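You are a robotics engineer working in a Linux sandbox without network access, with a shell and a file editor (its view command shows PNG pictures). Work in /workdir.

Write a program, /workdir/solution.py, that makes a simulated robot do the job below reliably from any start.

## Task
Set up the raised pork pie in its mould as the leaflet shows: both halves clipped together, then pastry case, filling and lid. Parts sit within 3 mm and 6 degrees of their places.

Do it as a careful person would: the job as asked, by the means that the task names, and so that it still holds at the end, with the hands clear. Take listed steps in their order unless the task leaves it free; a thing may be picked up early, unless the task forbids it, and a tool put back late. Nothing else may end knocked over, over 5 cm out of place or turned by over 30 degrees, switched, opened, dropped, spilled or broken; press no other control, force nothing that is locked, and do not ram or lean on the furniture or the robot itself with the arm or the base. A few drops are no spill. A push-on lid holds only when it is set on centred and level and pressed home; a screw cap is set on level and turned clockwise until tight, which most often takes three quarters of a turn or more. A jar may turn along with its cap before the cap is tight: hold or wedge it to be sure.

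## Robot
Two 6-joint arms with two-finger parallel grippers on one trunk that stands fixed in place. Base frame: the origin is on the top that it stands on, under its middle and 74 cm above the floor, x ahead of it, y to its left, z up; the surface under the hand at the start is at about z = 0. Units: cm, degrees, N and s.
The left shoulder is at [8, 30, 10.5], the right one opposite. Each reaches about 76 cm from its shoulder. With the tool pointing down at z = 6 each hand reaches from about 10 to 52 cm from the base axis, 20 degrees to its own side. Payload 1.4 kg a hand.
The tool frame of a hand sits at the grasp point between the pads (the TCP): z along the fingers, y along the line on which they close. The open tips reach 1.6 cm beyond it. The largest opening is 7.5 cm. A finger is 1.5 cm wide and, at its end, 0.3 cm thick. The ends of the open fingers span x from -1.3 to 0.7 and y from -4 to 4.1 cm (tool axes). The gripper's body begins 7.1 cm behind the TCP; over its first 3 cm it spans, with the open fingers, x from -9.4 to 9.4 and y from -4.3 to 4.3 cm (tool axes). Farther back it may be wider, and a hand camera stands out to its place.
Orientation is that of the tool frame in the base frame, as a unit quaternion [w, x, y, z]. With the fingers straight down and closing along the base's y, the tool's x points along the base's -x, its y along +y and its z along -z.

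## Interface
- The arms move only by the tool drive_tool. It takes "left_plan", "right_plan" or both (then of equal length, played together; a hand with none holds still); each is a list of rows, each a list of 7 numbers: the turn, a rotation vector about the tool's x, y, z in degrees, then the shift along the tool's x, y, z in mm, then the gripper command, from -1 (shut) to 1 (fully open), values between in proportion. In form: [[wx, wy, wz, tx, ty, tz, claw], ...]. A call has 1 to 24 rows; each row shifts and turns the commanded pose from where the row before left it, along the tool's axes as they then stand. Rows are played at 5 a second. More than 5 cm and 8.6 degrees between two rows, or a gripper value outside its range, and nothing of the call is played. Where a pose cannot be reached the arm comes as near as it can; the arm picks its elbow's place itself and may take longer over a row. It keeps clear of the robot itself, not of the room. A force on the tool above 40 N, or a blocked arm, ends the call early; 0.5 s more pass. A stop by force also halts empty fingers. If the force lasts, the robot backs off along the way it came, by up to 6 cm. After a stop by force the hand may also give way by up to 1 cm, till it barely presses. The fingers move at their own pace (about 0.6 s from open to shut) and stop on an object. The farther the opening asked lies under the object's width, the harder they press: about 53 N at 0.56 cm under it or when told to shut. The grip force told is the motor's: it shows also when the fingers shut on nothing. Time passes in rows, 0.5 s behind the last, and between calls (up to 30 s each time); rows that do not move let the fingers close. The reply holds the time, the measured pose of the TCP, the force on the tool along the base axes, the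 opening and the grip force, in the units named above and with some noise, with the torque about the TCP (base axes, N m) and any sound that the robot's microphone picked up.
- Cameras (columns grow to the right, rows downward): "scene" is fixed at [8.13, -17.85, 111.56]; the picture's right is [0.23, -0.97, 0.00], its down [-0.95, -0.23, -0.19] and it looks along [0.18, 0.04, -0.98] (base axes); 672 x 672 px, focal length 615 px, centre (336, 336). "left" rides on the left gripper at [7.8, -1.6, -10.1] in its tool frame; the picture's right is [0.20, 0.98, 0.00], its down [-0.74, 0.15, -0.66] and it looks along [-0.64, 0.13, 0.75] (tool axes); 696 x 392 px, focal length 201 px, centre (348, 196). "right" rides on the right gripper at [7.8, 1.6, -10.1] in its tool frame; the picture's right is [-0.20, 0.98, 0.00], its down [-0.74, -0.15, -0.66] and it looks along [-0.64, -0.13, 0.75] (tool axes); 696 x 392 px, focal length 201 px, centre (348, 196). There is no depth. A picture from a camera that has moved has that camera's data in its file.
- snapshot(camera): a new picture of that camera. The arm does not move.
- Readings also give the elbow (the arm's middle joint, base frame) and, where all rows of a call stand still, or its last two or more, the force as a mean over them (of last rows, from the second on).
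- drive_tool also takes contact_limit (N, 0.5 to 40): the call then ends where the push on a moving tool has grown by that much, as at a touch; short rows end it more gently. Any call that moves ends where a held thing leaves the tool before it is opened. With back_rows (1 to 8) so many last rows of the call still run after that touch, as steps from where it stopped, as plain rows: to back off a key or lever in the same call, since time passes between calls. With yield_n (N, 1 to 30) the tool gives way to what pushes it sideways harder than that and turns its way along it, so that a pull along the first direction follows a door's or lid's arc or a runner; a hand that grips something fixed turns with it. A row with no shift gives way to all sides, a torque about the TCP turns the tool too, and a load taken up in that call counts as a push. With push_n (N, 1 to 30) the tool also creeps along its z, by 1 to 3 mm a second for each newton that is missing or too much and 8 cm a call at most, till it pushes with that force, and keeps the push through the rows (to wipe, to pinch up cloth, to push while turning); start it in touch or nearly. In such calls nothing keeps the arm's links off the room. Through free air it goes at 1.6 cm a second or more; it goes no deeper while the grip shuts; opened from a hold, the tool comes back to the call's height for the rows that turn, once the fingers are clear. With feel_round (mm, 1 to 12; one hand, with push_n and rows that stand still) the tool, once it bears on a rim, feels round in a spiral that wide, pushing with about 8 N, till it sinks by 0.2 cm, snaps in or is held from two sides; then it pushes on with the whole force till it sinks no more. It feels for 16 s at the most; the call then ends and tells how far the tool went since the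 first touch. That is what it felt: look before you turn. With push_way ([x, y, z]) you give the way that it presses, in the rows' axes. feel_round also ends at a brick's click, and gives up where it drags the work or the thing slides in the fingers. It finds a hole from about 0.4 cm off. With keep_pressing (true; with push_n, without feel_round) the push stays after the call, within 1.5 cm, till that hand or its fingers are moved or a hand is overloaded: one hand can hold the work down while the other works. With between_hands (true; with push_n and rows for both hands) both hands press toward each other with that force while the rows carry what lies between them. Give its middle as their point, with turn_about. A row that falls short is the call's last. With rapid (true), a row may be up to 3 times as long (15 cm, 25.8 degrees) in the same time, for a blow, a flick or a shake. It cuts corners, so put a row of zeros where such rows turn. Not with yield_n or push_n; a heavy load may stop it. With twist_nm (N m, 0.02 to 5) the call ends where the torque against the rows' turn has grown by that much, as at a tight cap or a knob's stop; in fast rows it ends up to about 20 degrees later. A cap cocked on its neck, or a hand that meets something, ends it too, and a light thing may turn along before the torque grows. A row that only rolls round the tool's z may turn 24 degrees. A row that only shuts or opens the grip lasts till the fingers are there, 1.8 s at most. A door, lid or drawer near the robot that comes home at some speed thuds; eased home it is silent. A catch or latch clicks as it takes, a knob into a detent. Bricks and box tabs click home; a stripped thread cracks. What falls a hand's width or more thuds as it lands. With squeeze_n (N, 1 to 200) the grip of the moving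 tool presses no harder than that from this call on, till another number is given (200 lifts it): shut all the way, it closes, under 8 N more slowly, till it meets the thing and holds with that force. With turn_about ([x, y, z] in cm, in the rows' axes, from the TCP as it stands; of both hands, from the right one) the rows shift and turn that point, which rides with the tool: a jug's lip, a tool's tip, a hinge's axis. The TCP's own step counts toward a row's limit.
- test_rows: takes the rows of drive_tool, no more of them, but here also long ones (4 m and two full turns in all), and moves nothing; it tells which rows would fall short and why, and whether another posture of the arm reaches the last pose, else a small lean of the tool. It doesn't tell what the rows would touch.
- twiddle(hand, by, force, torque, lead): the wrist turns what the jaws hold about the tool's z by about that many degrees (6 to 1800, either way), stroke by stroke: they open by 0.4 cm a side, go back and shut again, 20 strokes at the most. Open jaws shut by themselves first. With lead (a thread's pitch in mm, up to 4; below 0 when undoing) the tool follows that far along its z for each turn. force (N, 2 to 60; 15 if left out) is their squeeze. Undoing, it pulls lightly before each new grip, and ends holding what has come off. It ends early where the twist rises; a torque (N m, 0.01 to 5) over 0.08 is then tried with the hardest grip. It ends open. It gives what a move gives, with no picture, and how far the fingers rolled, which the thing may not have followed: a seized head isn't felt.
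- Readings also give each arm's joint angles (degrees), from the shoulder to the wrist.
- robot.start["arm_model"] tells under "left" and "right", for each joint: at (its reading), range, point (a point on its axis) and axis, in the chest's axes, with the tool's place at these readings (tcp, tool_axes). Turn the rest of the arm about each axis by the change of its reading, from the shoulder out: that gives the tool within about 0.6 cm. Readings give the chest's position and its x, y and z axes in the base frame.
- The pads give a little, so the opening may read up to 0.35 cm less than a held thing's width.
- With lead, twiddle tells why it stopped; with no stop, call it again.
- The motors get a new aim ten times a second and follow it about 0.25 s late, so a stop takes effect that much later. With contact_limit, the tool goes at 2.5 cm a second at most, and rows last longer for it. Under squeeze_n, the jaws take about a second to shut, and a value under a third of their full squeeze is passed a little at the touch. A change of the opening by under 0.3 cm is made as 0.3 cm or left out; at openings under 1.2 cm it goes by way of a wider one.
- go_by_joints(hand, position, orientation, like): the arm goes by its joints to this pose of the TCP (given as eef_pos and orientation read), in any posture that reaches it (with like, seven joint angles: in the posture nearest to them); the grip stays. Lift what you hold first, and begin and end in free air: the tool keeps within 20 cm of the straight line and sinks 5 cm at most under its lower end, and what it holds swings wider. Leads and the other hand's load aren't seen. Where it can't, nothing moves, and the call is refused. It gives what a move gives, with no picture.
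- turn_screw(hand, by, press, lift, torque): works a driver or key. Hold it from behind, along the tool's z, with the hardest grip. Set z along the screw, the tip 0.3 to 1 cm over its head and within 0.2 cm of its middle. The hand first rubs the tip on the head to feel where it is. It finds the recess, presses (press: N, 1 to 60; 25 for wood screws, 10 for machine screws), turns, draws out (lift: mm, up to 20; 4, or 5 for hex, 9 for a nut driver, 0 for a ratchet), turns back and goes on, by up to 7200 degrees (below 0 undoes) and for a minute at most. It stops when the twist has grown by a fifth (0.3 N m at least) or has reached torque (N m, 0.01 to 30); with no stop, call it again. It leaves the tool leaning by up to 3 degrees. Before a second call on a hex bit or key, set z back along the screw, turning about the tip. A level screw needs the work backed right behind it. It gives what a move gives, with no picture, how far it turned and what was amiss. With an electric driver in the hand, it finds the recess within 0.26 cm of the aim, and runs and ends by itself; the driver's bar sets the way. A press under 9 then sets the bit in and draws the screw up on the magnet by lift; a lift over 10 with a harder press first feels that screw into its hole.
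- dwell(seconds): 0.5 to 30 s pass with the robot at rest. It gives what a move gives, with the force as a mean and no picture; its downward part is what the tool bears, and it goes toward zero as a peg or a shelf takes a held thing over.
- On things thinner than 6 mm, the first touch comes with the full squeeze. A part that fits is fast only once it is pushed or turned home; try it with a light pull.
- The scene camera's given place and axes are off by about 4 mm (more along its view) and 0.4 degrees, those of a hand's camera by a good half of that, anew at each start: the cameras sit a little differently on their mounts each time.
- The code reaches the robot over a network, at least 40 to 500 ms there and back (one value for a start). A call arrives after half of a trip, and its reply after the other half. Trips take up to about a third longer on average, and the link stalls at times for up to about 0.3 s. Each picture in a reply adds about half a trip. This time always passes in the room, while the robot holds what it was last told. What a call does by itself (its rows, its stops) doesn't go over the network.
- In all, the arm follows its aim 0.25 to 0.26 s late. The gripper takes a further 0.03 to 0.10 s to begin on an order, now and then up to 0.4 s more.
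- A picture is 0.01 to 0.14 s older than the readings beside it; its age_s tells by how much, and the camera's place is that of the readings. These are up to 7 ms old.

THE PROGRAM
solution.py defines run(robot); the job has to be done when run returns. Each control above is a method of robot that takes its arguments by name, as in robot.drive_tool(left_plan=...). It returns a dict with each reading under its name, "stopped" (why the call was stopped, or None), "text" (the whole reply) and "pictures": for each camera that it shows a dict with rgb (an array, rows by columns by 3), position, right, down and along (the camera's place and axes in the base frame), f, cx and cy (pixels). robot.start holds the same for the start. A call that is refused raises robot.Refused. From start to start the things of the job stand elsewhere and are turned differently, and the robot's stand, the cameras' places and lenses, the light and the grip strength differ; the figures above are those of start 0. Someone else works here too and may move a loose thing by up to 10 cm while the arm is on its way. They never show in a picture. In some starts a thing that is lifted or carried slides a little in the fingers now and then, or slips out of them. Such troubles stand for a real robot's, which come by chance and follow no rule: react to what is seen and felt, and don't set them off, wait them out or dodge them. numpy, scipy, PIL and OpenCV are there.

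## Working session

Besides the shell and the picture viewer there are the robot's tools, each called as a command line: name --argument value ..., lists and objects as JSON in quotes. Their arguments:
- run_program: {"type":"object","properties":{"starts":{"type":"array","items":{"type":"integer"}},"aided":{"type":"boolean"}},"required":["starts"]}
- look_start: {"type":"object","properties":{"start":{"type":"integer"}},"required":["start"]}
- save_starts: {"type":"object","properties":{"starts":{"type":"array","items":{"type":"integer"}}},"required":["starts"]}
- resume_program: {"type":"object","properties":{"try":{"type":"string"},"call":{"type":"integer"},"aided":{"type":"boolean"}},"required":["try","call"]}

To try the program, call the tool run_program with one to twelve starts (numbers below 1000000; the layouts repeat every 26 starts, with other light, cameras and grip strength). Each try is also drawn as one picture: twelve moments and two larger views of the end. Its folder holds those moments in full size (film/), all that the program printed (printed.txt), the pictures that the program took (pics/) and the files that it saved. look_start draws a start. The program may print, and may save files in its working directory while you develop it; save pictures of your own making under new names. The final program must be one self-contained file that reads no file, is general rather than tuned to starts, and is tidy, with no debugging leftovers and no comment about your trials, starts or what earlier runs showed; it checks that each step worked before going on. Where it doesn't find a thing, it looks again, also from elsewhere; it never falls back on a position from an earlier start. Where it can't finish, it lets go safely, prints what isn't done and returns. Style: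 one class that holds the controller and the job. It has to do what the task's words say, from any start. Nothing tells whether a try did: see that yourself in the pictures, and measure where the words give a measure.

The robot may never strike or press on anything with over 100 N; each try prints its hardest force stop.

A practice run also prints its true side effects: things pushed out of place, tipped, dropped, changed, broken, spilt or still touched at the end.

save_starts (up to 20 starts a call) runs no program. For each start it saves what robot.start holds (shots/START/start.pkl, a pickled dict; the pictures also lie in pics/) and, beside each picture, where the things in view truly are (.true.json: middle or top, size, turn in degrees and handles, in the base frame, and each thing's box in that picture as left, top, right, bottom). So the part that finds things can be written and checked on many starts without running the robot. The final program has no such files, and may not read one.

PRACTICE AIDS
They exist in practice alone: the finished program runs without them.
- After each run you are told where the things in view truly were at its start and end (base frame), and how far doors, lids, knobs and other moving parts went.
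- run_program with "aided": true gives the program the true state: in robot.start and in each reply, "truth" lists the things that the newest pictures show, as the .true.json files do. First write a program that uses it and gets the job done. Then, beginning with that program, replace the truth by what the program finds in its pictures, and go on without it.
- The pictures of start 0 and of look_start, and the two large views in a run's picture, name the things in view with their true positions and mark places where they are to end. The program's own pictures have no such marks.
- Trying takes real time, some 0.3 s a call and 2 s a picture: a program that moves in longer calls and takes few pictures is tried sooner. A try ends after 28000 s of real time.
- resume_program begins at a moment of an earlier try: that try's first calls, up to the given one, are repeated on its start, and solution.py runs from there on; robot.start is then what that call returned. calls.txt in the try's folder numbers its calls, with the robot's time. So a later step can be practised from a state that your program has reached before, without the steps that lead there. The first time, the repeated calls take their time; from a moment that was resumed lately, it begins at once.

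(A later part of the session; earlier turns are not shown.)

```bash
cd /workdir; cat src/a_geometry.py src/b_shapes.py
```

```text
"""Sets up a raised pork pie: two mould halves, two clips, pastry case, filling and lid.

Things are found by laying the outlines of their shapes on the edges in the pictures. Each
picture from a hand also locates that hand over the red board, which corrects the arm's
readings. Lengths are in cm, angles in degrees, and a pose is a 4 x 4 matrix.
"""
import itertools
import math
from types import SimpleNamespace as Record

import cv2
import numpy as np
from scipy.spatial import ConvexHull
from scipy.spatial.transform import Rotation


# ---------------------------------------------------------------- poses

UP = np.array([0, 0, 1.0])


def rot(vector):
    return cv2.Rodrigues(np.radians(np.asarray(vector, float)))[0]


def rotvec(pose):
    return np.degrees(Rotation.from_matrix(pose[:3, :3]).as_rotvec())


def frame(position=(0, 0, 0), turn=None):
    pose = np.eye(4)
    pose[:3, 3] = position
    if turn is not None:
        pose[:3, :3] = rot(turn)
    return pose


def spin(x=0, y=0, z=0):
    return frame(turn=(x, y, z))


def shift(x=0, y=0, z=0):
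    return frame((x, y, z))


def inv(pose):
    inverse = np.eye(4)
    inverse[:3, :3] = pose[:3, :3].T
    inverse[:3, 3] = -pose[:3, :3].T @ pose[:3, 3]
    return inverse


def apply(pose, points):
    return np.asarray(points) @ pose[:3, :3].T + pose[:3, 3]


def norm(vectors):
    return np.linalg.norm(vectors, axis=-1)


def unit(vectors):
    return vectors / (norm(vectors)[..., None] + 1e-12)


def turned_about(pose, point, turn):
    """The pose turned by a rotation vector of the room about a point of the room."""
    return frame(point, turn) @ frame(-np.asarray(point)) @ pose


def swung(pose, point, start, end):
    """The pose turned about a point, so that one direction of the room goes over into another."""
    axis = np.cross(start, end)
    return turned_about(pose, point, unit(axis) * math.degrees(math.atan2(norm(axis), start @ end)))


def apart(first, second):
    """Distance and angle between two poses."""
    step = inv(first) @ second
    return norm(step[:3, 3]), norm(rotvec(step))


def heading(pose):
    return math.degrees(math.atan2(pose[1, 0], pose[0, 0]))


def tilt(pose):
    return math.degrees(math.acos(np.clip(pose[2, 2], -1, 1)))


def levelled(pose, height):
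    return frame((*pose[:2, 3], height), (0, 0, heading(pose)))


def laid_flat(pose, point):
    """The pose turned about a point till the steepest of its axes is vertical."""
    axis = np.abs(pose[2, :3]).argmax()
    return swung(pose, point, pose[:3, axis] * np.sign(pose[2, axis]), UP)


def is_flat(pose):
    return np.abs(pose[2, :3]).max() > math.cos(math.radians(1.5))


def ramp(value, low, high):
    return np.clip((value - low) / (high - low), 0, 1)


def eased(length, pace, braking):
    """Shares of a way, in steps up to `pace` long that grow from a creep and shrink to one."""
    for count in itertools.count(2):
        steps = np.minimum(pace, 0.25 * np.minimum(1.7 ** np.arange(count),
                                                   braking ** np.arange(count)[::-1]))
        if steps.sum() >= length:
            return np.cumsum(steps) / steps.sum()


# ---------------------------------------------------------------- arms

# Joints: turret, shoulder, elbow, wrist pitch, wrist side, wrist roll.
JOINT_LOW = np.array([-140, -80, 28, -88, -88, -118.0])
JOINT_HIGH = np.array([140, 110, 170, 88, 88, 118.0])
FRICTION = np.array([0.27, 0.5, 0.55, 0.35, 0.3, 0.4])  # how far a joint trails its aim
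RUN_UP = 0.6  # a joint that sticks makes no turn shorter than this
SHOULDER, WRIST = [1], [3, 4, 5]
POINTING_DOWN = np.diag([-1.0, 1, -1, 1])


def arm_geometry(start, side):
    model = start['arm_model'][side]
    points = np.array(model['point']) + start['chest position']
    tool = frame(np.array(model['tcp']) + start['chest position'])
    tool[:3, :3] = np.array(model['tool_axes']).T
    roll_axis = np.array(model['axis'][6])
    wrist = points[6] + roll_axis * ((points[5] - points[6]) @ roll_axis)
    upper, fore = points[3] - points[1], points[4] - points[3]
    return Record(foot=np.r_[points[0, :2], points[1, 2]], out=norm((points[1] - points[0])[:2]),
                  upper=norm(upper), fore=norm(fore), link=norm(wrist - points[4]),
                  bend=math.degrees(math.acos(unit(upper) @ unit(fore))) - model['at'][3],
                  wrist=apply(inv(tool), wrist))


def joints_for(arm, pose):
    """Joint angles for a pose of the tool; out of reach, the elbow comes out past its limit."""
    x, y, z = (pose[:3, :3] @ arm.wrist + pose[:3, 3] - arm.foot).tolist()
    turret = math.atan2(y, x)
    c, s = math.cos(turret), math.sin(turret)
    radial, sideways, up = (np.array([[c, s, 0], [-s, c, 0], [0, 0, 1]]) @ pose[:3, :3]).tolist()
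    pitch = (math.atan2(radial[2], up[2]) + 0.5) % math.tau - 0.5
    c, s = math.cos(pitch), math.sin(pitch)
    side = -math.asin(max(-1, min(1, sideways[2])))
    roll = math.atan2(s * up[1] - c * radial[1], c * radial[0] - s * up[0])
    reach, rise = math.hypot(x, y) - arm.out - arm.link * s, z - arm.link * c
    fold = (reach ** 2 + rise ** 2 - arm.upper ** 2 - arm.fore ** 2) / (2 * arm.upper * arm.fore)
    fold = math.acos(max(-1, min(1, fold)))
    shoulder = math.atan2(reach, rise) - math.atan2(
        arm.fore * math.sin(fold), arm.upper + arm.fore * math.cos(fold))
    elbow = fold - math.radians(arm.bend)
    return np.degrees([turret, shoulder, elbow, pitch - shoulder - elbow, side, roll])


def links_at(arm, joints):
    """Frames of the upper arm, forearm, wrist link and tool."""
    upper = frame(arm.foot, (0, 0, joints[0])) @ frame((arm.out, 0, 0), (0, joints[1], 0))
    fore = upper @ frame((0, 0, arm.upper), (0, joints[2] + arm.bend, 0))
    link = fore @ frame((0, 0, arm.fore), (0, joints[3] - arm.bend, 0))
    wrist = link @ frame((0, 0, arm.link), (joints[4], 0, 0)) @ spin(z=joints[5])
    return upper, fore, link, wrist @ frame(-arm.wrist)


def tool_at(arm, joints):
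    return links_at(arm, joints)[-1]


def slack(arm, pose):
    """How far the joint nearest to a limit is from it at this pose."""
    joints = joints_for(arm, pose)
    return min((joints - JOINT_LOW).min(), (JOINT_HIGH - joints).min())


def within_reach(arm, pose, margin=3):
    """The pose, leaning away from the arm's foot as far as it takes to reach it."""
    away = unit((pose[:3, 3] - arm.foot)[:2])
    for lean in range(0, 46, 3):
        leaning = turned_about(pose, pose[:3, 3], (lean * away[1], -lean * away[0], 0))
        if slack(arm, leaning) >= margin:
            return leaning
    return pose


def poses_between(arm, start, end, shares):
    """Poses on the way: the tool swings round the arm's foot and turns as the joints do."""
    ends = []
    for pose in (start, end):
        x, y, z = pose[:3, 3] - arm.foot
        ends.append(np.r_[math.atan2(y, x), math.hypot(x, y), z, joints_for(arm, pose)])
    poses = []
    for share in shares:
        bearing, radius, height, *joints = ends[0] + share * (ends[1] - ends[0])
        pose = tool_at(arm, joints)
        pose[:3, 3] = arm.foot + (radius * math.cos(bearing), radius * math.sin(bearing), height)
        poses.append(within_reach(arm, pose, margin=0))
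    return poses


# ---------------------------------------------------------------- shapes

def oval(a, b, z, corners=32):
    angles = np.arange(corners) * math.tau / corners
    return np.c_[a * np.cos(angles), b * np.sin(angles), np.full(corners, z)]


def rounded(a, b, z, radius):
    angles = np.radians(np.concatenate([90 * k + np.linspace(0, 90, 5) for k in range(4)]))
    signs = np.repeat([(1, 1), (-1, 1), (-1, -1), (1, -1)], 5, axis=0)
    points = signs * (a - radius, b - radius) + radius * np.c_[np.cos(angles), np.sin(angles)]
    return np.c_[points, np.full(20, z)]


def oblong(x0, x1, y0, y1, z):
    return np.array([(x0, y0, z), (x1, y0, z), (x1, y1, z), (x0, y1, z)], float)


def block(x0, x1, y0, y1, z0, z1):
    return [oblong(x0, x1, y0, y1, z0), oblong(x0, x1, y0, y1, z1)]


def solid(*lofts, crease=35, cue=None, rim_only=False):
    """A mesh of closed pieces, each skinned over a list of rings.

    The cue rates the colours on both sides of an edge in a picture as this thing's border.
    """
    corners, faces = np.zeros((0, 3)), np.zeros((0, 3), int)
    for rings in lofts:
        n, points = len(rings[0]), np.vstack(rings)
        last = len(points) - n
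        skin = [(0, i + 1, i) for i in range(1, n - 1)]
        skin += [(last, last + i, last + i + 1) for i in range(1, n - 1)]
        for a in range(last):
            b = a - a % n + (a + 1) % n
            skin += [(a, b, b + n), (a, b + n, a + n)]
        skin = np.array(skin)
        if np.linalg.det(points[skin]).sum() < 0:
            skin = skin[:, ::-1]
        corners, faces = np.vstack([corners, points]), np.vstack([faces, skin + len(corners)])
    a, b, c = corners[faces].transpose(1, 0, 2)
    normals = unit(np.cross(b - a, c - a))
    neighbours = {}
    for index, face in enumerate(faces.tolist()):
        for i in range(3):
            neighbours.setdefault(tuple(sorted((face[i], face[i - 1]))), []).append(index)
    edges, sides = np.array(list(neighbours)), np.array(list(neighbours.values()))
    flatness = (normals[sides[:, 0]] * normals[sides[:, 1]]).sum(1)
    bent = flatness < 0.99999
    middle = (corners.min(0) + corners.max(0)) / 2
    return Record(corners=corners, faces=faces, normals=normals, levels=(normals * a).sum(1),
                  edges=edges[bent], sides=sides[bent], cue=cue, rim_only=rim_only,
                  sharp=flatness[bent] < math.cos(math.radians(crease)),
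                  middle=middle, size=np.ptp(corners, axis=0), radius=norm(corners - middle).max())


def surface_points(mesh, spacing=0.4):
    points = []
    for a, b, c in mesh.corners[mesh.faces]:
        steps = np.linspace(0, 1, int(max(norm(b - a), norm(c - a)) / spacing * 1.5) + 2)
        u, v = (grid.ravel()[:, None] for grid in np.meshgrid(steps, steps))
        points.append(a + u * (b - a) + u * v * (c - b))
    points = np.vstack(points)
    return points[np.unique(np.round(points / spacing), axis=0, return_index=True)[1]]


def redness(colour):
    return (colour[..., 0] - np.maximum(colour[..., 1], colour[..., 2])) / (colour[..., 0] + 12)


def yellowness(colour):
    return (np.minimum(colour[..., 0], colour[..., 1]) - colour[..., 2]) / (colour[..., 0] + 12)


def is_red(colour):
    return ramp(redness(colour), 0.24, 0.36)


def is_pastry(colour):
    return ramp(yellowness(colour), 0.07, 0.12) * ramp(redness(colour), 0.28, 0.18)


def is_meat(colour):
    red = redness(colour)
    return ramp(red, 0.08, 0.14) * ramp(red, 0.41, 0.33) * ramp(yellowness(colour), 0.12, 0.07)


def is_brass(colour):
    return ramp(yellowness(colour), 0.1, 0.2)


def is_steel(colour):
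    return 1 - is_pastry(colour)


def board_border(inside, outside):
    darker = ramp(outside[..., 0] / (inside[..., 0] + 1), 0.85, 0.72)
    return is_red(inside) * np.maximum(1 - is_red(outside), darker)


def plate_border(inside, outside):
    return (1 - is_red(inside)) * (0.3 + 0.7 * is_red(outside))


def meat_border(inside, outside):
    return is_meat(inside) * (1 - 0.7 * is_meat(outside))


def finger_border(inside, outside):
    return ramp(inside.max(-1), 110, 80) * ramp(outside.max(-1) - inside.max(-1), 10, 30)


def half_mesh():
    angles = np.linspace(0, math.pi, 21)[1:-1]
    inner = [(6.6, 0), (4.5, 0), *zip(4.5 * np.cos(angles), 3.1 * np.sin(angles))]
    outer = [(6.6, 0.2), (4.7, 0.2), *zip(4.7 * np.cos(angles), 3.3 * np.sin(angles))]
    inner += [(-4.5, 0), (-6.6, 0)]
    outer += [(-4.7, 0.2), (-6.6, 0.2)]
    return solid([np.array([(*i, 0), (*o, 0), (*o, 5.2), (*i, 5.2)]) for i, o in zip(inner, outer)])


def clip_mesh():
    """A capped channel, open toward -x, whose jaws taper at the foot."""
    outer = [(-0.8, 0.6), (0.8, 0.6), (0.8, -0.6), (-0.8, -0.6)]
    inner = [(-0.8, 0.3, 0.5), (0.5, 0.3, 0.2), (0.5, -0.3, 0.2), (-0.8, -0.3, 0.5)]
    return solid([np.array([i, (*o, 0), (*o, 5.3), (*i[:2], 5.3)]) for i, o in zip(inner, outer)],
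                 block(-0.8, 0.8, -0.6, 0.6, 5.3, 5.6))


def finger_mesh(side, margin=0.0):
    sections = [(1.59 + margin, -0.48, 0.33, 0.31), (1.44, -0.77, 0.57, 0.24),
                (-0.4, -2.24, 0.55, 0.57), (-2, -3.27, 0.67, 0.91), (-4, -4.73, 0.64, 1.82)]
    if margin:
        sections.append((-7, -9, 1.1, 2))
    return solid([oblong(back - margin, front + margin, 0, side * (thick + margin), z)
                  for z, back, front, thick in sections], cue=finger_border, rim_only=True)


def hand_boxes(opening):
    """Low and high corners of boxes that enclose the fingers, body, camera and wrist."""
    boxes = [(-9.9, 1.4, -5.5, 5.5, -12, -5.5), (1.4, 10.2, -4, 4, -13, -7),
             (-9, 0, -4.5, 4.5, -22, -12)]
    for back, thick, z0, z1 in [(-1.1, 0.33, 1, 1.6), (-1.7, 0.45, 0.3, 1), (-2.2, 0.6, -0.4, 0.3),
                                (-3.3, 0.9, -2, -0.4), (-4.8, 1.8, -4, -2), (-9.6, 2, -5.8, -4)]:
        near, far = opening / 2, opening / 2 + thick
        boxes += [(back, 0.65, near, far, z0, z1), (back, 0.65, -far, -near, z0, z1)]
    boxes = np.array(boxes)
    return boxes[:, 0::2], boxes[:, 1::2]


def box_gap(low, high, points):
    """Distance from the nearest point to the nearest box, counted up to 3 cm."""
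    points = points[((points > low.min(0) - 3) & (points < high.max(0) + 3)).all(1)][:, None]
    return norm(np.maximum(0, np.maximum(low - points, points - high))).min(initial=3)


def pinches(point, across, depth, opening, cost=0, leans=(-10, 0, -20, 10, -30, -45)):
    """Ways to close the fingers along the heading `across`, `depth` deep below a top point."""
    side_view = np.array([(back + share * (0.57 - back), 0, z) for share in (0, 1)
                          for z in np.arange(1.5, -2, -0.05) for back in [0.8 * z - 1.92]])
    grips = []
    for lean, turn in itertools.product(leans, (-90, 90)):
        tool = POINTING_DOWN @ spin(y=lean)
        x, _, z = apply(tool, side_view).T
        touching = x[z < z.min() + depth]
        tool[:3, 3] = -(touching.min() + touching.max()) / 2, 0, -z.min() - depth
        grips.append(Record(pose=frame(point, (0, 0, across + turn)) @ tool, opening=opening,
                            cost=cost + ((lean + 8) / 15) ** 2))
    return grips


def laid_over(grips, turn):
    return [Record(pose=turn @ grip.pose, opening=grip.opening, cost=grip.cost) for grip in grips]


def half_grips():
    grips = []
    for angle, cost in [(90, 0), (70, 2), (110, 2), (50, 6), (130, 6)]:
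        c, s = math.cos(math.radians(angle)), math.sin(math.radians(angle))
        across = math.degrees(math.atan2(s / 3.2, c / 4.6))
        grips += pinches((4.6 * c, 3.2 * s, 5.2), across, 2.2, 2.6, cost)
    return grips


def kind(name, mesh, tint, **traits):
    """What all things of one sort share.

    twins: turns that leave it the same; rests: its turns when it stands or has fallen over;
    grips, lying_grips: poses of the tool on it; squeeze: N; width: between the shut fingers.
    """
    defaults = dict(twins=[np.eye(4), spin(z=180)], tinted=0.8, rests=[np.eye(4)], grips=[],
                    lying_grips=[])
    points = surface_points(mesh)
    return Record(name=name, mesh=mesh, tint=tint, points=points, centre=points.mean(0),
                  **{**defaults, **traits})


BOARD_TOP = 1.5
BOARD = solid(block(-28, 28, -14, 14, 1.49, BOARD_TOP), cue=board_border, rim_only=True)
BOARD_ROUGH = solid(block(-28, 28, -14, 14, 0, BOARD_TOP), rim_only=True,
                    cue=lambda inside, outside: is_red(inside) * (1 - is_red(outside)))
FINGERS = {side: finger_mesh(side) for side in (1, -1)}
FINGER_COVERS = {side: finger_mesh(side, margin=0.15) for side in (1, -1)}
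HAND_COVER = solid(block(-9.6, 1.2, -5.6, 5.6, -21, -5.6))
LINK_COVER = solid(block(-5.5, 5.5, -5.5, 5.5, -5, 30))
FOOT_COVER = solid(block(-5, 5, -5.5, 5.5, -10.5, 0), block(-5, 5, -11, 11, -10.5, -10))
POLE = solid([oval(5.5, 5.5, 0, 12), oval(5.5, 5.5, 6, 12)], [oval(3, 3, 6, 8), oval(3, 3, 70, 8)])
ON_ITS_SIDE = spin(x=90)

BASE = kind('mould base', solid([rounded(8, 4.5, 0.29, 2), rounded(8, 4.5, 0.3, 2)],
                                cue=plate_border, rim_only=True), lambda colour: 1 - is_red(colour))
HALF = kind('mould half', half_mesh(), is_steel, twins=[np.eye(4)], rests=[np.eye(4), ON_ITS_SIDE, spin(x=-90)],
            grips=half_grips(), squeeze=200, width=0.2, mouth=0.5, drop=0.1, topple=18,
            lying_grips=laid_over(pinches((0, -2.6, 3.3), 90, 1.2, 7.0), inv(ON_ITS_SIDE)))
CLIP = kind('mould clip', clip_mesh(), is_brass, twins=[np.eye(4)], tinted=0.3,
            rests=[np.eye(4), spin(y=90)], grips=pinches((0, 0, 5.6), 90, 1.8, 3.0), squeeze=200, width=1.2,
            mouth=5.2, drop=0.05, leeway=0.14)
CASE = kind('pastry case', solid([oval(4.4, 3, 0), oval(4.4, 3, 5.6), oval(4, 2.6, 5.6),
                                  oval(4, 2.6, 0.5)]), is_pastry, rests=[np.eye(4), ON_ITS_SIDE],
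            grips=pinches((0, 0, 5.6), 90, 1.4, 7.5), squeeze=5, width=6.0, mouth=4.9, drop=0.9, leeway=0.08, topple=25,
            lying_grips=laid_over(pinches((0, -2.8, 3), 90, 2.6, 7.4), inv(ON_ITS_SIDE)))
FILLING = kind('pork filling', solid([oval(3.3, 1.9, 0), oval(3.67, 2.27, 0.4), oval(3.67, 2.27, 3.7),
                                      oval(3.3, 1.9, 4.1)], cue=meat_border, rim_only=True),
               is_meat, rests=[np.eye(4), ON_ITS_SIDE], grips=pinches((0, 0, 4.1), 90, 1.5, 6.6), squeeze=5,
               width=4.54, mouth=5.1, drop=2.7, leeway=0.12, topple=25,
               lying_grips=laid_over(pinches((0, -2.05, 2.27), 90, 2.2, 6.2), inv(ON_ITS_SIDE)))
LID = kind('pastry lid', solid([oval(3.8, 2.4, 0), oval(3.8, 2.4, 0.7)],
                               [oval(4.5, 3.1, 0.7), oval(4.5, 3.1, 1.3)],
                               [oval(1, 1, 1.3, 6), oval(1, 1, 2.8, 6)]), is_pastry,
           grips=[grip for across in (90, 30, 150) for grip in pinches((0, 0, 2.8), across, 1.2, 4)],
           squeeze=5, width=1.73, mouth=0.7, drop=0.05, leeway=0.09)
```

```bash
cd /workdir; cat src/c_vision.py
```

```text
# ---------------------------------------------------------------- pictures

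def white_balance(rgb):
    """Gains that make the light, nearly colourless parts of a picture grey."""
    pixels = rgb[::4, ::4].reshape(-1, 3).astype(np.float32)
    bright = pixels.max(1)
    pale = pixels[(bright > 70) & (bright < 245) & (pixels.min(1) > 0.65 * bright)]
    gains = np.median(pale.mean(1, keepdims=True) / pale, axis=0) if len(pale) > 50 else np.ones(3)
    return gains.astype(np.float32)


def view_of(picture, gains):
    """A picture with its camera. `riders` (camera's frame) and `blockers` hide what is behind."""
    pose = frame(picture['position'])
    u, _, w = np.linalg.svd(np.array([picture['right'], picture['down'], picture['along']]).T)
    pose[:3, :3] = u @ w
    image = cv2.GaussianBlur(picture['rgb'].astype(np.float32) * gains, (0, 0), 0.6)
    return Record(pose=pose, focal=picture['f'], image=image, riders=[], blockers=[],
                  centre=np.array([picture['cx'], picture['cy']]) - 0.5)


def pixels_of(view, points):
    """Where points of the camera's frame lie in the picture."""
    return points[..., :2] / np.maximum(points[..., 2:], 0.5) * view.focal + view.centre


def sample(image, pixels):
    pixels = pixels.astype(np.float32)
    return cv2.remap(image, pixels[..., 0], pixels[..., 1], cv2.INTER_LINEAR,
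                     borderMode=cv2.BORDER_REPLICATE)


def hidden_by(mesh, pose, points):
    """Which points lie behind the mesh; both are given in the camera's frame."""
    hidden = np.zeros(len(points), bool)
    near = norm(np.cross(unit(points), apply(pose, mesh.middle))) < mesh.radius
    if near.any():
        facing = mesh.normals @ inv(pose)[:3, 3] - mesh.levels > 1e-3
        triangles = apply(pose, mesh.corners)[mesh.faces[facing]]
        shares = np.linalg.inv(triangles.transpose(0, 2, 1)).reshape(-1, 3) @ points[near].T
        shares = shares.reshape(len(triangles), 3, near.sum())
        behind = shares.sum(1) > 1 + 0.12 / norm(points[near])
        hidden[near] = ((shares.min(1) > 0) & behind).any(0)
    return hidden


def in_sight(view, points, blockers):
    """Which points of the room show in the picture."""
    to_camera = inv(view.pose)
    points = apply(to_camera, points)
    pixels = pixels_of(view, points)
    limits = np.array(view.image.shape[1::-1]) - 4
    shown = (points[:, 2] > 2) & (pixels > 3).all(1) & (pixels < limits).all(1)
    for mesh, pose in view.riders + [(mesh, to_camera @ pose) for mesh, pose in blockers]:
        shown[shown] = ~hidden_by(mesh, pose, points[shown])
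    return shown


def outline(view, mesh, pose, step=3.0):
    """Points, `step` pixels apart, and directions along the edges that face the camera."""
    eye = apply(inv(pose), view.pose[:3, 3])
    facing = (mesh.normals @ eye > mesh.levels)[mesh.sides]
    drawn = facing[:, 0] != facing[:, 1]
    if not mesh.rim_only:
        drawn |= mesh.sharp & facing.any(1)
    starts, ends = mesh.corners[mesh.edges[drawn]].transpose(1, 0, 2)
    lengths = norm(ends - starts) * view.focal / np.maximum(norm((starts + ends) / 2 - eye), 8)
    along = np.r_[0, np.cumsum(lengths)]
    marks = np.arange(step / 2, along[-1], step)
    edge = np.searchsorted(along, marks) - 1
    points = starts[edge] + ((marks - along[edge]) / lengths[edge])[:, None] * (ends - starts)[edge]
    directions = unit(ends - starts)[edge]
    outward = mesh.normals[mesh.sides[drawn]].sum(1)[edge]
    directions[(np.cross(points - eye, directions) * outward).sum(1) < 0] *= -1
    unhidden = ~hidden_by(mesh, inv(view.pose) @ pose, apply(inv(view.pose) @ pose, points))
    return points[unhidden], directions[unhidden]


def edge_normals(view, pose, points, directions):
    """The outline's points in the camera's frame, and its outward normals in the picture."""
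    pose = inv(view.pose) @ pose
    points = apply(pose, points)
    return points, unit(np.cross(points, directions @ pose[:3, :3].T)[:, :2])


def nearest_edges(view, pixels, normals, reach, cue):
    """How far along each normal the best edge lies, and how clear it is (0 to 1)."""
    steps = np.arange(-2 * reach - 3, 2 * reach + 3.01, 0.5)
    line = pixels[:, None] + steps[:, None] * normals[:, None]
    aside = normals[:, None, ::-1] * (1, -1)
    colours = sum(sample(view.image, line + side * aside) for side in (-1, 0, 1)) / 3
    slope = norm(colours[:, 2:] - colours[:, :-2])
    before, here, after = slope[:, 2:-4], slope[:, 3:-3], slope[:, 4:-2]
    clarity = here / (here + 8) * ((here >= before) & (here > after) & (here > 2.5))
    if cue:
        clarity = clarity * cue(colours[:, :-8], colours[:, 8:])
    steps = steps[4:-4]
    best = np.arange(len(pixels)), (clarity * np.exp(-0.5 * (steps / reach) ** 2)).argmax(1)
    curve = np.minimum(before[best] - 2 * here[best] + after[best], -1e-3)
    between = np.clip(0.25 * (before[best] - after[best]) / curve, -0.25, 0.25)
    return steps[best[1]] + between, clarity[best]


def body(mesh, pose, doubt, pivot=None, start=None):
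    """An unknown pose: `doubt` is its spread along and about the axes of the pivot frame."""
    if pivot is None:
        pivot = frame(apply(pose, mesh.middle))
    return Record(mesh=mesh, guess=pose, pose=pose if start is None else start, pivot=pivot,
                  weight=1 / np.square(doubt), support=0.0, shown=0.0)


def pixel_rates(view, mover, points, normals):
    """How far the points move along the normals for each cm and degree of the mover."""
    to_pivot = inv(mover.pivot) @ view.pose
    rates = np.c_[normals, -(normals * points[:, :2]).sum(1) / points[:, 2]]
    rates = rates * (view.focal / points[:, 2:]) @ to_pivot[:3, :3].T
    return np.c_[rates, np.radians(np.cross(apply(to_pivot, points), rates))]


def fit(view, bodies, reaches, camera=None):
    """Moves the bodies, and the camera if it is given as one, till outlines and edges agree.

    Each body is left with its `support` by edges and the share of its outline that is `shown`.
    """
    movers = bodies + ([camera] if camera else [])
    weights = np.concatenate([mover.weight for mover in movers])
    for turn, reach in enumerate(reaches):
        if turn % 3 == 0:
            for one in bodies:
                points, directions = outline(view, one.mesh, one.pose)
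                others = [(other.mesh, other.pose) for other in bodies if other is not one]
                shown = in_sight(view, apply(one.pose, points), view.blockers + others)
                one.outline = points[shown], directions[shown]
                one.shown, one.support = shown.sum() / max(len(shown), 1), 0.0
        seen, rates, offsets, clarities = [], [], [], []
        for index, one in enumerate(bodies):
            if len(one.outline[0]) < 4:
                continue
            points, normals = edge_normals(view, one.pose, *one.outline)
            offset, clarity = nearest_edges(view, pixels_of(view, points), normals, reach,
                                            one.mesh.cue)
            rate = np.zeros((len(points), len(weights)))
            rate[:, 6 * index:6 * index + 6] = pixel_rates(view, one, points, normals)
            if camera:
                rate[:, -6:] = -pixel_rates(view, camera, points, normals)
            seen.append(one)
            rates.append(rate)
            offsets.append(offset)
            clarities.append(clarity)
        if not seen:
            return
        rate, offset, clarity = (np.concatenate(rows) for rows in (rates, offsets, clarities))
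        strays = [inv(mover.pivot) @ mover.pose @ inv(mover.guess) @ mover.pivot for mover in movers]
        stray = np.concatenate([np.r_[pose[:3, 3], rotvec(pose)] for pose in strays])
        step = np.zeros(len(weights))
        for scale in (1, 0.6, 0.4):
            trust = clarity / (reach * (1 + ((offset - rate @ step) / (scale * reach)) ** 2)) ** 2
            step = np.linalg.solve((rate.T * trust) @ rate + np.diag(weights),
                                   (rate.T * trust) @ offset - weights * stray)
        for mover, move in zip(movers, step.reshape(-1, 6)):
            mover.pose = mover.pivot @ frame(move[:3], move[3:]) @ inv(mover.pivot) @ mover.pose
        if camera:
            view.pose = camera.pose
        for one, rate, offset, clarity in zip(seen, rates, offsets, clarities):
            one.support = np.mean(clarity * np.exp(-0.5 * ((offset - rate @ step) / 0.7) ** 2))


def tint_share(view, kind, pose):
    """How much of what shows of a thing at this pose has its colour."""
    points = apply(pose, kind.mesh.middle + 0.92 * (kind.points[::7] - kind.mesh.middle))
    points = points[in_sight(view, points, view.blockers)]
    if not len(points):
        return 0.0
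    pixels = pixels_of(view, apply(inv(view.pose), points))
    return float(kind.tint(sample(view.image, pixels[None])).mean())


def unexplained(view, known, board):
    """A mask of the picture without the known things and the board's border."""
    mask = np.ones(view.image.shape[:2], np.float32)
    to_camera = inv(view.pose)
    for mesh, pose in view.riders + [(mesh, to_camera @ pose) for mesh, pose in known]:
        corners = apply(pose, mesh.corners)
        if corners[:, 2].min() > 1:
            hull = cv2.convexHull(pixels_of(view, corners).round().astype(np.int32))
            cv2.fillConvexPoly(mask, hull, 0)
    border = apply(to_camera @ board, outline(view, BOARD_ROUGH, board, step=1.5)[0])
    for pixel in pixels_of(view, border[border[:, 2] > 1]).round().astype(int).tolist():
        cv2.circle(mask, pixel, 1, 0, -1)
    return cv2.erode(mask, np.ones((3, 3)))


def edge_maps(view, mask, blur):
    """How clear the edges are in each of eight directions."""
    dx, dy = (cv2.Sobel(view.image, cv2.CV_32F, *order) / 8 for order in ((1, 0), (0, 1)))
    slopes = np.array([norm(dx * math.cos(angle) + dy * math.sin(angle))
                       for angle in np.arange(8) * math.pi / 8])
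    strongest = slopes.max(0) + 1e-6
    clarity = ramp(slopes / strongest, 0.75, 0.97) * ramp(strongest, 2, 16) ** 0.7 * mask
    return np.array([cv2.GaussianBlur(layer, (0, 0), blur) for layer in clarity.astype(np.float32)])


def likely_poses(view, kind, spots, mask, at_rest, count):
    """The poses near the spots, standing or lying, that best explain edges and colours."""
    to_camera = inv(view.pose)
    scale = view.focal / norm(np.mean(spots, axis=0) - view.pose[:3, 3])
    edges = edge_maps(view, mask, blur=max(1.0, 0.22 * scale))
    tint = kind.tint(view.image) * mask
    limits = np.array(tint.shape[::-1]) - 1

    def lookup(points, offsets):
        pixels = pixels_of(view, points + (offsets @ to_camera[:3, :3].T)[:, None])
        return tuple(np.clip(pixels.round().astype(int), 0, limits).transpose(2, 0, 1)[::-1])

    promise = (cv2.GaussianBlur(edges.sum(0), (0, 0), 2 * scale)
               * cv2.GaussianBlur(tint, (0, 0), 2 * scale))
    promise = promise[lookup(apply(to_camera, [(0, 0, 3)]), spots)][:, 0]
    edges -= 0.7 * edges.mean(0)
    grid = np.array([(x, y, 0) for x in np.arange(-1.8, 2, 0.4) for y in np.arange(-1.8, 2, 0.4)])
    inner = kind.points[::len(kind.points) // 25]
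    found = []
    for spot, rest in itertools.product(spots[np.argsort(-promise)[:4 * count]], kind.rests):
        for yaw in range(0, 360 // len(kind.twins) if rest[2, 2] > 0.5 else 180, 10):
            pose = at_rest(kind, frame(spot, (0, 0, yaw)) @ rest @ frame(-kind.centre))
            points, normals = edge_normals(view, pose, *outline(view, kind.mesh, pose, 0.6 * scale))
            layers = np.round(np.arctan2(*normals.T[::-1]) * 8 / math.pi).astype(int) % 8
            scores = edges[(layers, *lookup(points, grid))].sum(1) / max(len(points), 1)
            scores *= 0.1 + tint[lookup(apply(to_camera @ pose, inner), grid)].mean(1)
            found.append((scores.max(), frame(grid[scores.argmax()]) @ pose))
    best = []
    for _, pose in sorted(found, key=lambda entry: -entry[0]):
        if all(gap > 1.5 or angle > 25 for gap, angle in (apart(pose, other) for other in best)):
            best.append(pose)
            if len(best) == count:
                break
    return best


def rated_fit(view, kind, guess, doubt, reach):
    """A guess refined by edges up to `reach` cm off, with a `rating` between 0 and 1."""
    scale = view.focal / norm(guess[:3, 3] - view.pose[:3, 3])
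    found = body(kind.mesh, guess, doubt)
    fit(view, [found], np.maximum(1, reach * scale * np.array([1, 0.7, 0.5, 0.3, 0.15, 0])))
    found.rating = (found.support * min(1, found.shown / 0.6)
                    * min(1, tint_share(view, kind, found.pose) / kind.tinted))
    return found
```

```bash
cd /workdir; cat src/d_see.py
```

```text
# ---------------------------------------------------------------- the job

PEGS = [shift(-13, -9.5, BOARD_TOP), shift(13, -9.5, BOARD_TOP)]  # on the board, as the clips stand
PLATE, BOSS, REST = 0.3, 0.4, 0.8  # heights of the base's plate, the boss on it and the lid's rest
LID_REST = shift(20, -0.5, BOARD_TOP + REST)
BOARD_POINTS = np.vstack([surface_points(solid(*pieces), spacing) for spacing, pieces in [
    (0.5, [block(x - 0.4, x + 0.4, -9.8, -9.2, 1.5, 3.5) for x in (-13, 13)]),
    (0.8, [[oval(3.6, 2.2, z, 12) + (20, -0.5, 0) for z in (1.5, 2.3)]]),
    (0.8, [block(-28, 28, y, y + 0.01, 1.49, 1.5) for y in (-14, 14)]),
    (0.8, [block(x, x + 0.01, -14, 14, 1.49, 1.5) for x in (-28, 28)])]])
POLE_POINTS, FOOT_POINTS, LINK_POINTS = (surface_points(cover, 2.0)
                                         for cover in (POLE, FOOT_COVER, LINK_COVER))
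CLIP_OUT = 6.15  # from the mould's middle to a clip's
RESTING = (0.6, 0.6, 0.03, 0.4, 0.4, 8)  # spreads of a pose: cm along and degrees about x, y, z
CLOSE = (0.3, 0.3, 0.04, 1, 1, 4)
LOOSE = (0.3, 0.3, 0.3, 4, 4, 4)
FLAT = (0.3, 0.3, 0.01, 0.05, 0.05, 3)
WIDE = (0.6, 0.6, 0.01, 0.05, 0.05, 5)
SNUG = (0.04, 0.04, 0.01, 0.05, 0.05, 0.5)
HELD = (0.02, 0.03, 0.05, 0.7, 0.3, 0.7)
FIXED = np.full(6, 1e-3)
SURE = 0.3  # the rating from which a thing counts as seen


class Setback(Exception):
    """A step did not work; the job looks again and goes on from what it finds."""


class PieMaker:
    """Drives the two arms and does the job."""

    def __init__(self, robot):
        self.robot = robot
        self.gains = {camera: white_balance(picture['rgb'])
                      for camera, picture in robot.start['pictures'].items()}
        self.hands = [self.new_hand(side) for side in ('right', 'left')]
        self.board = None
        self.mirages = []  # (kind, place) of what a closer look did not bear out
        self.base = Record(kind=BASE, pose=None, placed=False)
        self.parts = [Record(kind=sort, pose=None, placed=False)
                      for sort in (HALF, HALF, CLIP, CLIP, CASE, FILLING, LID)]

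    def new_hand(self, side):
        """An arm's state. True joints = read + offset; read joints settle at aim + sag."""
        start = self.robot.start
        hand = Record(side=side, arm=arm_geometry(start, side), offset=np.zeros(6), sag=np.zeros(6),
                      usual_sag=np.zeros(6), opening=7.5, part=None, mounts=[],
                      last_look=np.full(6, np.inf))
        self.take_readings(hand, start)
        hand.aim = hand.read.copy()
        camera = view_of(start['pictures'][side], self.gains[side])
        hand.mount = hand.given_mount = inv(hand.pose) @ camera.pose
        return hand

    def take_readings(self, hand, reply):
        pose = frame(reply[hand.side + '_eef_pos'])
        pose[:3, :3] = Rotation.from_quat(np.roll(reply[hand.side + '_orientation'], -1)).as_matrix()
        hand.read = joints_for(hand.arm, pose)
        hand.pose = tool_at(hand.arm, hand.read + hand.offset)
        hand.width = reply[hand.side + '_gripper_width']
        hand.force = np.array(reply[hand.side + '_force'])

    # ------------------------------------------------------------ seeing

    def snapshot(self, camera):
        return view_of(self.robot.snapshot(camera=camera)['pictures'][camera], self.gains[camera])

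    def ground(self, points):
        """Height of the table, the board, the lid's rest or the base under each point."""
        heights = BOARD_TOP * (np.abs(apply(inv(self.board), points)[..., :2]) < (28, 14)).all(-1)
        heights += REST * (norm(apply(inv(self.board @ LID_REST), points)[..., :2] / (3.6, 2.2)) < 1)
        if self.base.pose is not None:
            on_base = apply(inv(self.base.pose), points)[..., :2]
            heights += PLATE * (np.abs(on_base) < (8, 4.5)).all(-1)
            heights += BOSS * (norm(on_base / (4.3, 2.9)) < 1)
        return heights

    def standing(self, leave_out=()):
        """The parts that are known and not in a hand."""
        return [part for part in [self.base] + self.parts if part.pose is not None
                and not any(part is other for other in [*leave_out, *(h.part for h in self.hands)])]

    def robot_covers(self, looking=None):
        """Rough shapes of the arms and the camera's pole, for what they hide."""
        covers = [(POLE, np.eye(4))]
        for hand in self.hands:
            upper, fore, _, tool = links_at(hand.arm, hand.read + hand.offset)
            covers += [(FOOT_COVER, frame(hand.arm.foot)), (LINK_COVER, upper)]
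            if hand is not looking:
                covers += [(LINK_COVER, fore)] + [(m, tool @ at) for m, at in self.hand_covers(hand)]
        return covers

    @staticmethod
    def hand_covers(hand):
        return [(HAND_COVER, np.eye(4))] + [(cover, shift(y=side * (hand.width / 2 - 0.05)))
                                            for side, cover in FINGER_COVERS.items()]

    def focus(self, view, parts):
        """Lets all but these parts count as hiding what is behind them."""
        view.blockers = view.covers + [(part.kind.mesh, part.pose) for part in self.standing(parts)]

    def find_board(self, view):
        """The red board's pose from a picture, or None."""
        red = cv2.morphologyEx((is_red(view.image) > 0.9).astype(np.uint8), cv2.MORPH_OPEN,
                               np.ones((7, 7)))
        count, labels, stats, _ = cv2.connectedComponentsWithStats(red)
        if count < 2:
            return None
        areas = stats[1:, cv2.CC_STAT_AREA]
        rows, columns = np.nonzero(np.isin(labels, 1 + np.flatnonzero(areas > 0.06 * areas.max())))
        rays = np.c_[(np.c_[columns, rows] - view.centre) / view.focal, np.ones(len(rows))]
        rays = rays @ view.pose[:3, :3].T
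        points = view.pose[:3, 3] + rays * (BOARD_TOP - view.pose[2, 3]) / rays[:, 2:]
        centre, size, angle = cv2.minAreaRect(points[:, :2].astype(np.float32))
        angle = (angle + 90 * (size[0] < size[1])) % 180 - 180
        guesses = [frame((*centre, 0), (0, 0, angle + turn)) @ shift(x=x, y=y) for turn in (0, -4, 4)
                   for x in (0, max(size) / 2 - 28, 28 - max(size) / 2)
                   for y in (0, min(size) / 2 - 14, 14 - min(size) / 2)]
        bodies = [body(BOARD_ROUGH, guess, (3, 3, 1, 0.3, 0.3, 5)) for guess in guesses]
        for one in bodies:
            fit(view, [one], (8, 6, 4, 3, 2, 1.5))
        best = max(bodies, key=lambda one: one.support)
        return levelled(best.pose, 0) if best.support > 0.25 else None

    def register(self, view, camera, unsure):
        """Corrects the camera's pose by the board; gives the board's fit."""
        self.focus(view, [self.base] if self.base.pose is not None else [])
        reaches = np.maximum(2.5, unsure * np.array([16, 12, 9, 6, 4, 3]))
        fit(view, [body(BOARD_ROUGH, self.board, FIXED)], reaches, camera)
        board = body(BOARD, self.board, FIXED)
        fit(view, [board], (2, 1.5, 1), camera)
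        return board

    def follow(self, view, camera, parts, doubt, reaches=(3, 2, 1.5, 1, 1, 1)):
        """Fits parts along with the board and the camera. What is in place goes with the base."""
        self.focus(view, parts)
        bodies = [body(part.kind.mesh, part.pose, doubt) for part in parts]
        fit(view, [body(BOARD, self.board, FIXED)] + bodies, reaches, camera)
        for part, found in zip(parts, bodies):
            part.support, part.shown = found.support, found.shown
            if found.support > 0.25 and found.shown > 0.12:
                if parts == [self.base]:
                    self.move_base(found.pose)
                part.pose = found.pose

    def move_base(self, pose):
        for part in self.parts:
            if part.placed:
                part.pose = pose @ inv(self.base.pose) @ part.pose
        self.base.pose = pose

    def scene_view(self):
        view = self.snapshot('scene')
        view.blockers = view.covers = self.robot_covers()
        if self.board is None:
            self.board = self.find_board(view)
        if self.board is None:
            raise Setback('the board is not in sight')
        self.register(view, body(BOARD, view.pose, (0.7, 0.7, 0.7, 0.5, 0.5, 0.5), view.pose), 0.4)
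        return view

    def at_rest(self, sort, pose):
        """Where a thing that is let down at this pose comes to rest."""
        if sort is BASE:
            return levelled(pose, BOARD_TOP)
        for turn in range(5):
            if is_flat(pose):
                pose = laid_flat(pose, apply(pose, sort.centre))
            points = apply(pose, sort.points)
            ground = self.ground(points)
            lifts = ground - points[:, 2]
            pose = shift(z=lifts.max()) @ pose
            if turn == 4 or (is_flat(pose) and np.ptp(ground) == 0):
                break
            centre = apply(pose, sort.centre)
            planes = ConvexHull(np.c_[points[:, :2] - centre[:2], lifts][lifts > lifts.max() - 2],
                                qhull_options='QJ').equations
            planes = planes[planes[:, 2] > 0.8]
            normal = planes[np.argmin(-planes[:, 3] / planes[:, 2]), :3] if len(planes) else UP
            if normal[2] > 0.9999:
                break
            pose = swung(pose, centre, UP, normal)
        return pose

    def resting_fit(self, view, sort, guesses):
        """The best fit of a resting thing near one of the guesses, also tipped over the edge."""
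        poses = []
        for guess in guesses:
            centre = apply(guess, sort.centre)
            flat = laid_flat(guess, centre)
            place = apply(inv(self.board), centre)[:2]
            outward = self.board[:3, :2] @ (np.sign(place) * (np.abs(place) > (26.5, 12.5)))
            for start in (flat, guess, frame(outward) @ flat, frame(-outward) @ flat):
                pose = self.at_rest(sort, start)
                if all(np.dot(apart(pose, other), (2, 0.25)) > 1 for other in poses):
                    poses.append(pose)
        fits = sorted((rated_fit(view, sort, pose, RESTING, 0.7) for pose in poses),
                      key=lambda found: -found.rating)
        poses = [self.at_rest(sort, found.pose) for found in fits[:3]]
        return max((rated_fit(view, sort, pose, FLAT if is_flat(pose) else CLOSE, 0.35)
                    for pose in poses), key=lambda found: found.rating)

    def search(self, view, part, centre, radius):
        """Looks for a part all round a point; gives its best fit, or None."""
        spots = apply(self.board, [(3.625 * x, 3.75 * y, 0) for x in range(-14, 15)
                                   for y in range(-8, 5)])
        spots = spots[(spots[:, 0] > 8) & (np.abs(spots - centre)[:, :2] < radius + 2).all(1)]
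        spots[:, 2] = self.ground(spots)
        self.focus(view, [part])
        spots = spots[in_sight(view, spots + (0, 0, 3), view.covers)]
        if not len(spots):
            return None
        mask = unexplained(view, view.blockers, self.board)
        guesses = likely_poses(view, part.kind, spots, mask, self.at_rest, 8 if radius > 8 else 4)
        guesses = [pose for pose in guesses if not any(
            sort is part.kind and norm(apply(pose, sort.centre) - place) < 2.5
            for sort, place in self.mirages)]
        return self.resting_fit(view, part.kind, guesses) if guesses else None

    def first_guess(self, part):
        """Where the board has a place for a part, else None."""
        if part.kind is CLIP:
            return self.board @ PEGS[part is self.parts[3]]
        if part.kind is LID:
            return self.board @ LID_REST
        return self.board @ shift(z=BOARD_TOP) if part.kind is BASE else None

    def take_stock(self, view):
        """Checks every loose part in a picture, and searches for those that are missing."""
        loose = [part for part in [self.base] + self.parts[::-1] if not part.placed]
        for part in loose:
            guess = part.pose if part.pose is not None else self.first_guess(part)
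            if guess is None:
                continue
            self.focus(view, [part])
            found = rated_fit(view, part.kind, guess, RESTING, 0.4)
            if found.rating >= SURE:
                if part.pose is None or apart(part.pose, found.pose)[0] > 0.8:
                    part.pose = found.pose
            elif found.shown > 0.7:
                part.pose = None
        for part in loose:
            if part.pose is None:
                found = self.search(view, part, self.board[:3, 3], 44)
                if found and found.rating >= SURE:
                    part.pose = found.pose

    def look(self, hand, *stages):
        """Takes a picture from a hand, and updates the hand and what it holds.

        Each stage, given as (parts, doubt), then updates the poses of those parts.
        """
        view = self.snapshot(hand.side)
        view.pose = hand.pose @ hand.mount
        view.covers = self.robot_covers(looking=hand)
        if hand.part is None and hand.width > 5 and len(hand.mounts) < 5:
            self.calibrate_mount(hand, view)
        view.riders = [(mesh, inv(hand.mount) @ at) for mesh, at in self.hand_covers(hand)]
        if hand.part:
            self.check_hold(hand, view)
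            view.riders.append((hand.part.kind.mesh, inv(hand.mount) @ hand.hold))
        unsure = 0.25 + 0.75 * ramp(np.abs(hand.read - hand.last_look).max(), 3, 40)
        camera = body(BOARD, view.pose, unsure * np.array([1, 1, 1, 3.5, 3.5, 3.5]),
                      hand.pose @ shift(z=-13))
        if self.register(view, camera, unsure).support > SURE:
            hand.last_look = hand.read
        for parts, doubt in stages:
            if parts:
                self.follow(view, camera, parts, doubt, (6, 4, 3, 2, 1.5, 1) if doubt is WIDE else
                            (1.5, 1, 1) if doubt is SNUG else (3, 2, 1.5, 1, 1, 1))
        hand.pose = view.pose @ inv(hand.mount)
        hand.offset = joints_for(hand.arm, hand.pose) - hand.read
        return view

    def watch_mould(self, hand, doubt=FLAT):
        """Looks from a hand at the base, and at the halves and the case if they are on it."""
        self.look(hand, ([self.base], doubt), (self.placed(HALF) + self.placed(CASE), SNUG))

    def calibrate_mount(self, hand, view):
        """Finds where the camera sits on the hand from the outlines of the open fingers."""
        view.pose = hand.given_mount
        fingers = [body(FINGERS[side], shift(y=side * hand.width / 2), FIXED)
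                   for side in (1, -1)]
        view.blockers = [(HAND_COVER, shift(z=1.9))]
        fit(view, fingers, (4, 3, 2, 1.5, 1, 1),
            body(BOARD, view.pose, (0.15, 0.1, 0.3, 0.1, 0.1, 0.1), view.pose))
        if min(finger.support for finger in fingers) > 0.4:
            hand.mounts.append(view.pose[:3, 3])
            hand.mount = hand.given_mount.copy()
            hand.mount[:3, 3] = np.median(hand.mounts, axis=0)
        view.pose = hand.pose @ hand.mount

    def check_hold(self, hand, view):
        """Measures how the part sits in the fingers, where it may have twisted or slid."""
        sort = hand.part.kind
        pads = hand.pose @ shift(x=-0.5, z=0.8)
        view.blockers = []

        def attempt(drop=0, swing=0, roll=0, yaw=0):
            slide = pads @ frame((0, 0, drop), (0, swing, 0)) @ inv(pads)
            twist = pads @ spin(roll, 0, yaw) @ inv(pads)
            held = body(sort.mesh, slide @ hand.pose @ hand.grasp, HELD, pads,
                        start=twist @ slide @ hand.pose @ hand.hold)
            fit(view, [held], (2.5, 1.5, 1, 1))
            held.score = held.support * held.shown
            held.slid = bool(drop or swing)
            held.merit = held.score * (1 - 0.03 * bool(roll or yaw) - 0.08 * held.slid
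                                       - 0.06 * abs(drop) - 0.005 * abs(swing))
            return held

        tries = [attempt()] + [attempt(*change) for step in np.diag((0.25, 4, 2.5, 2.5))
                               for change in (step, -step)]
        if not 0 < 0.8 * hand.hold_score < max(held.score for held in tries):
            tries += [attempt(drop, swing) for drop in (-0.5, 0, 0.3, 0.6, 0.9, 1.2)
                      for swing in range(-18, 19, 6)]
        held = max(tries, key=lambda held: held.merit)
        if held.support < 0.2:
            raise Setback(f'the {sort.name} is not in the fingers')
        hand.hold, hand.hold_score = inv(hand.pose) @ held.pose, held.score
        if held.slid:
            hand.grasp = hand.hold

    def inspect(self, hand, part):
        """Finds a part in a close picture, also if it has been moved."""
        view = self.look(hand)
        self.focus(view, [part])
        found = self.resting_fit(view, part.kind, [part.pose])
        for radius, enough in ((0, 0.6), (3, 0.5), (12, 0.4)):
            if found.rating < enough:
                other = (self.search(view, part, part.pose[:3, 3], radius) if radius else
                         rated_fit(view, part.kind, part.pose, LOOSE, 0.6))
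                if other and other.rating > 1.15 * found.rating:
                    found = other
        if found.rating < SURE:
            part.pose = None
            raise Setback(f'the {part.kind.name} is not where it was')
        part.pose = found.pose
        return found
```

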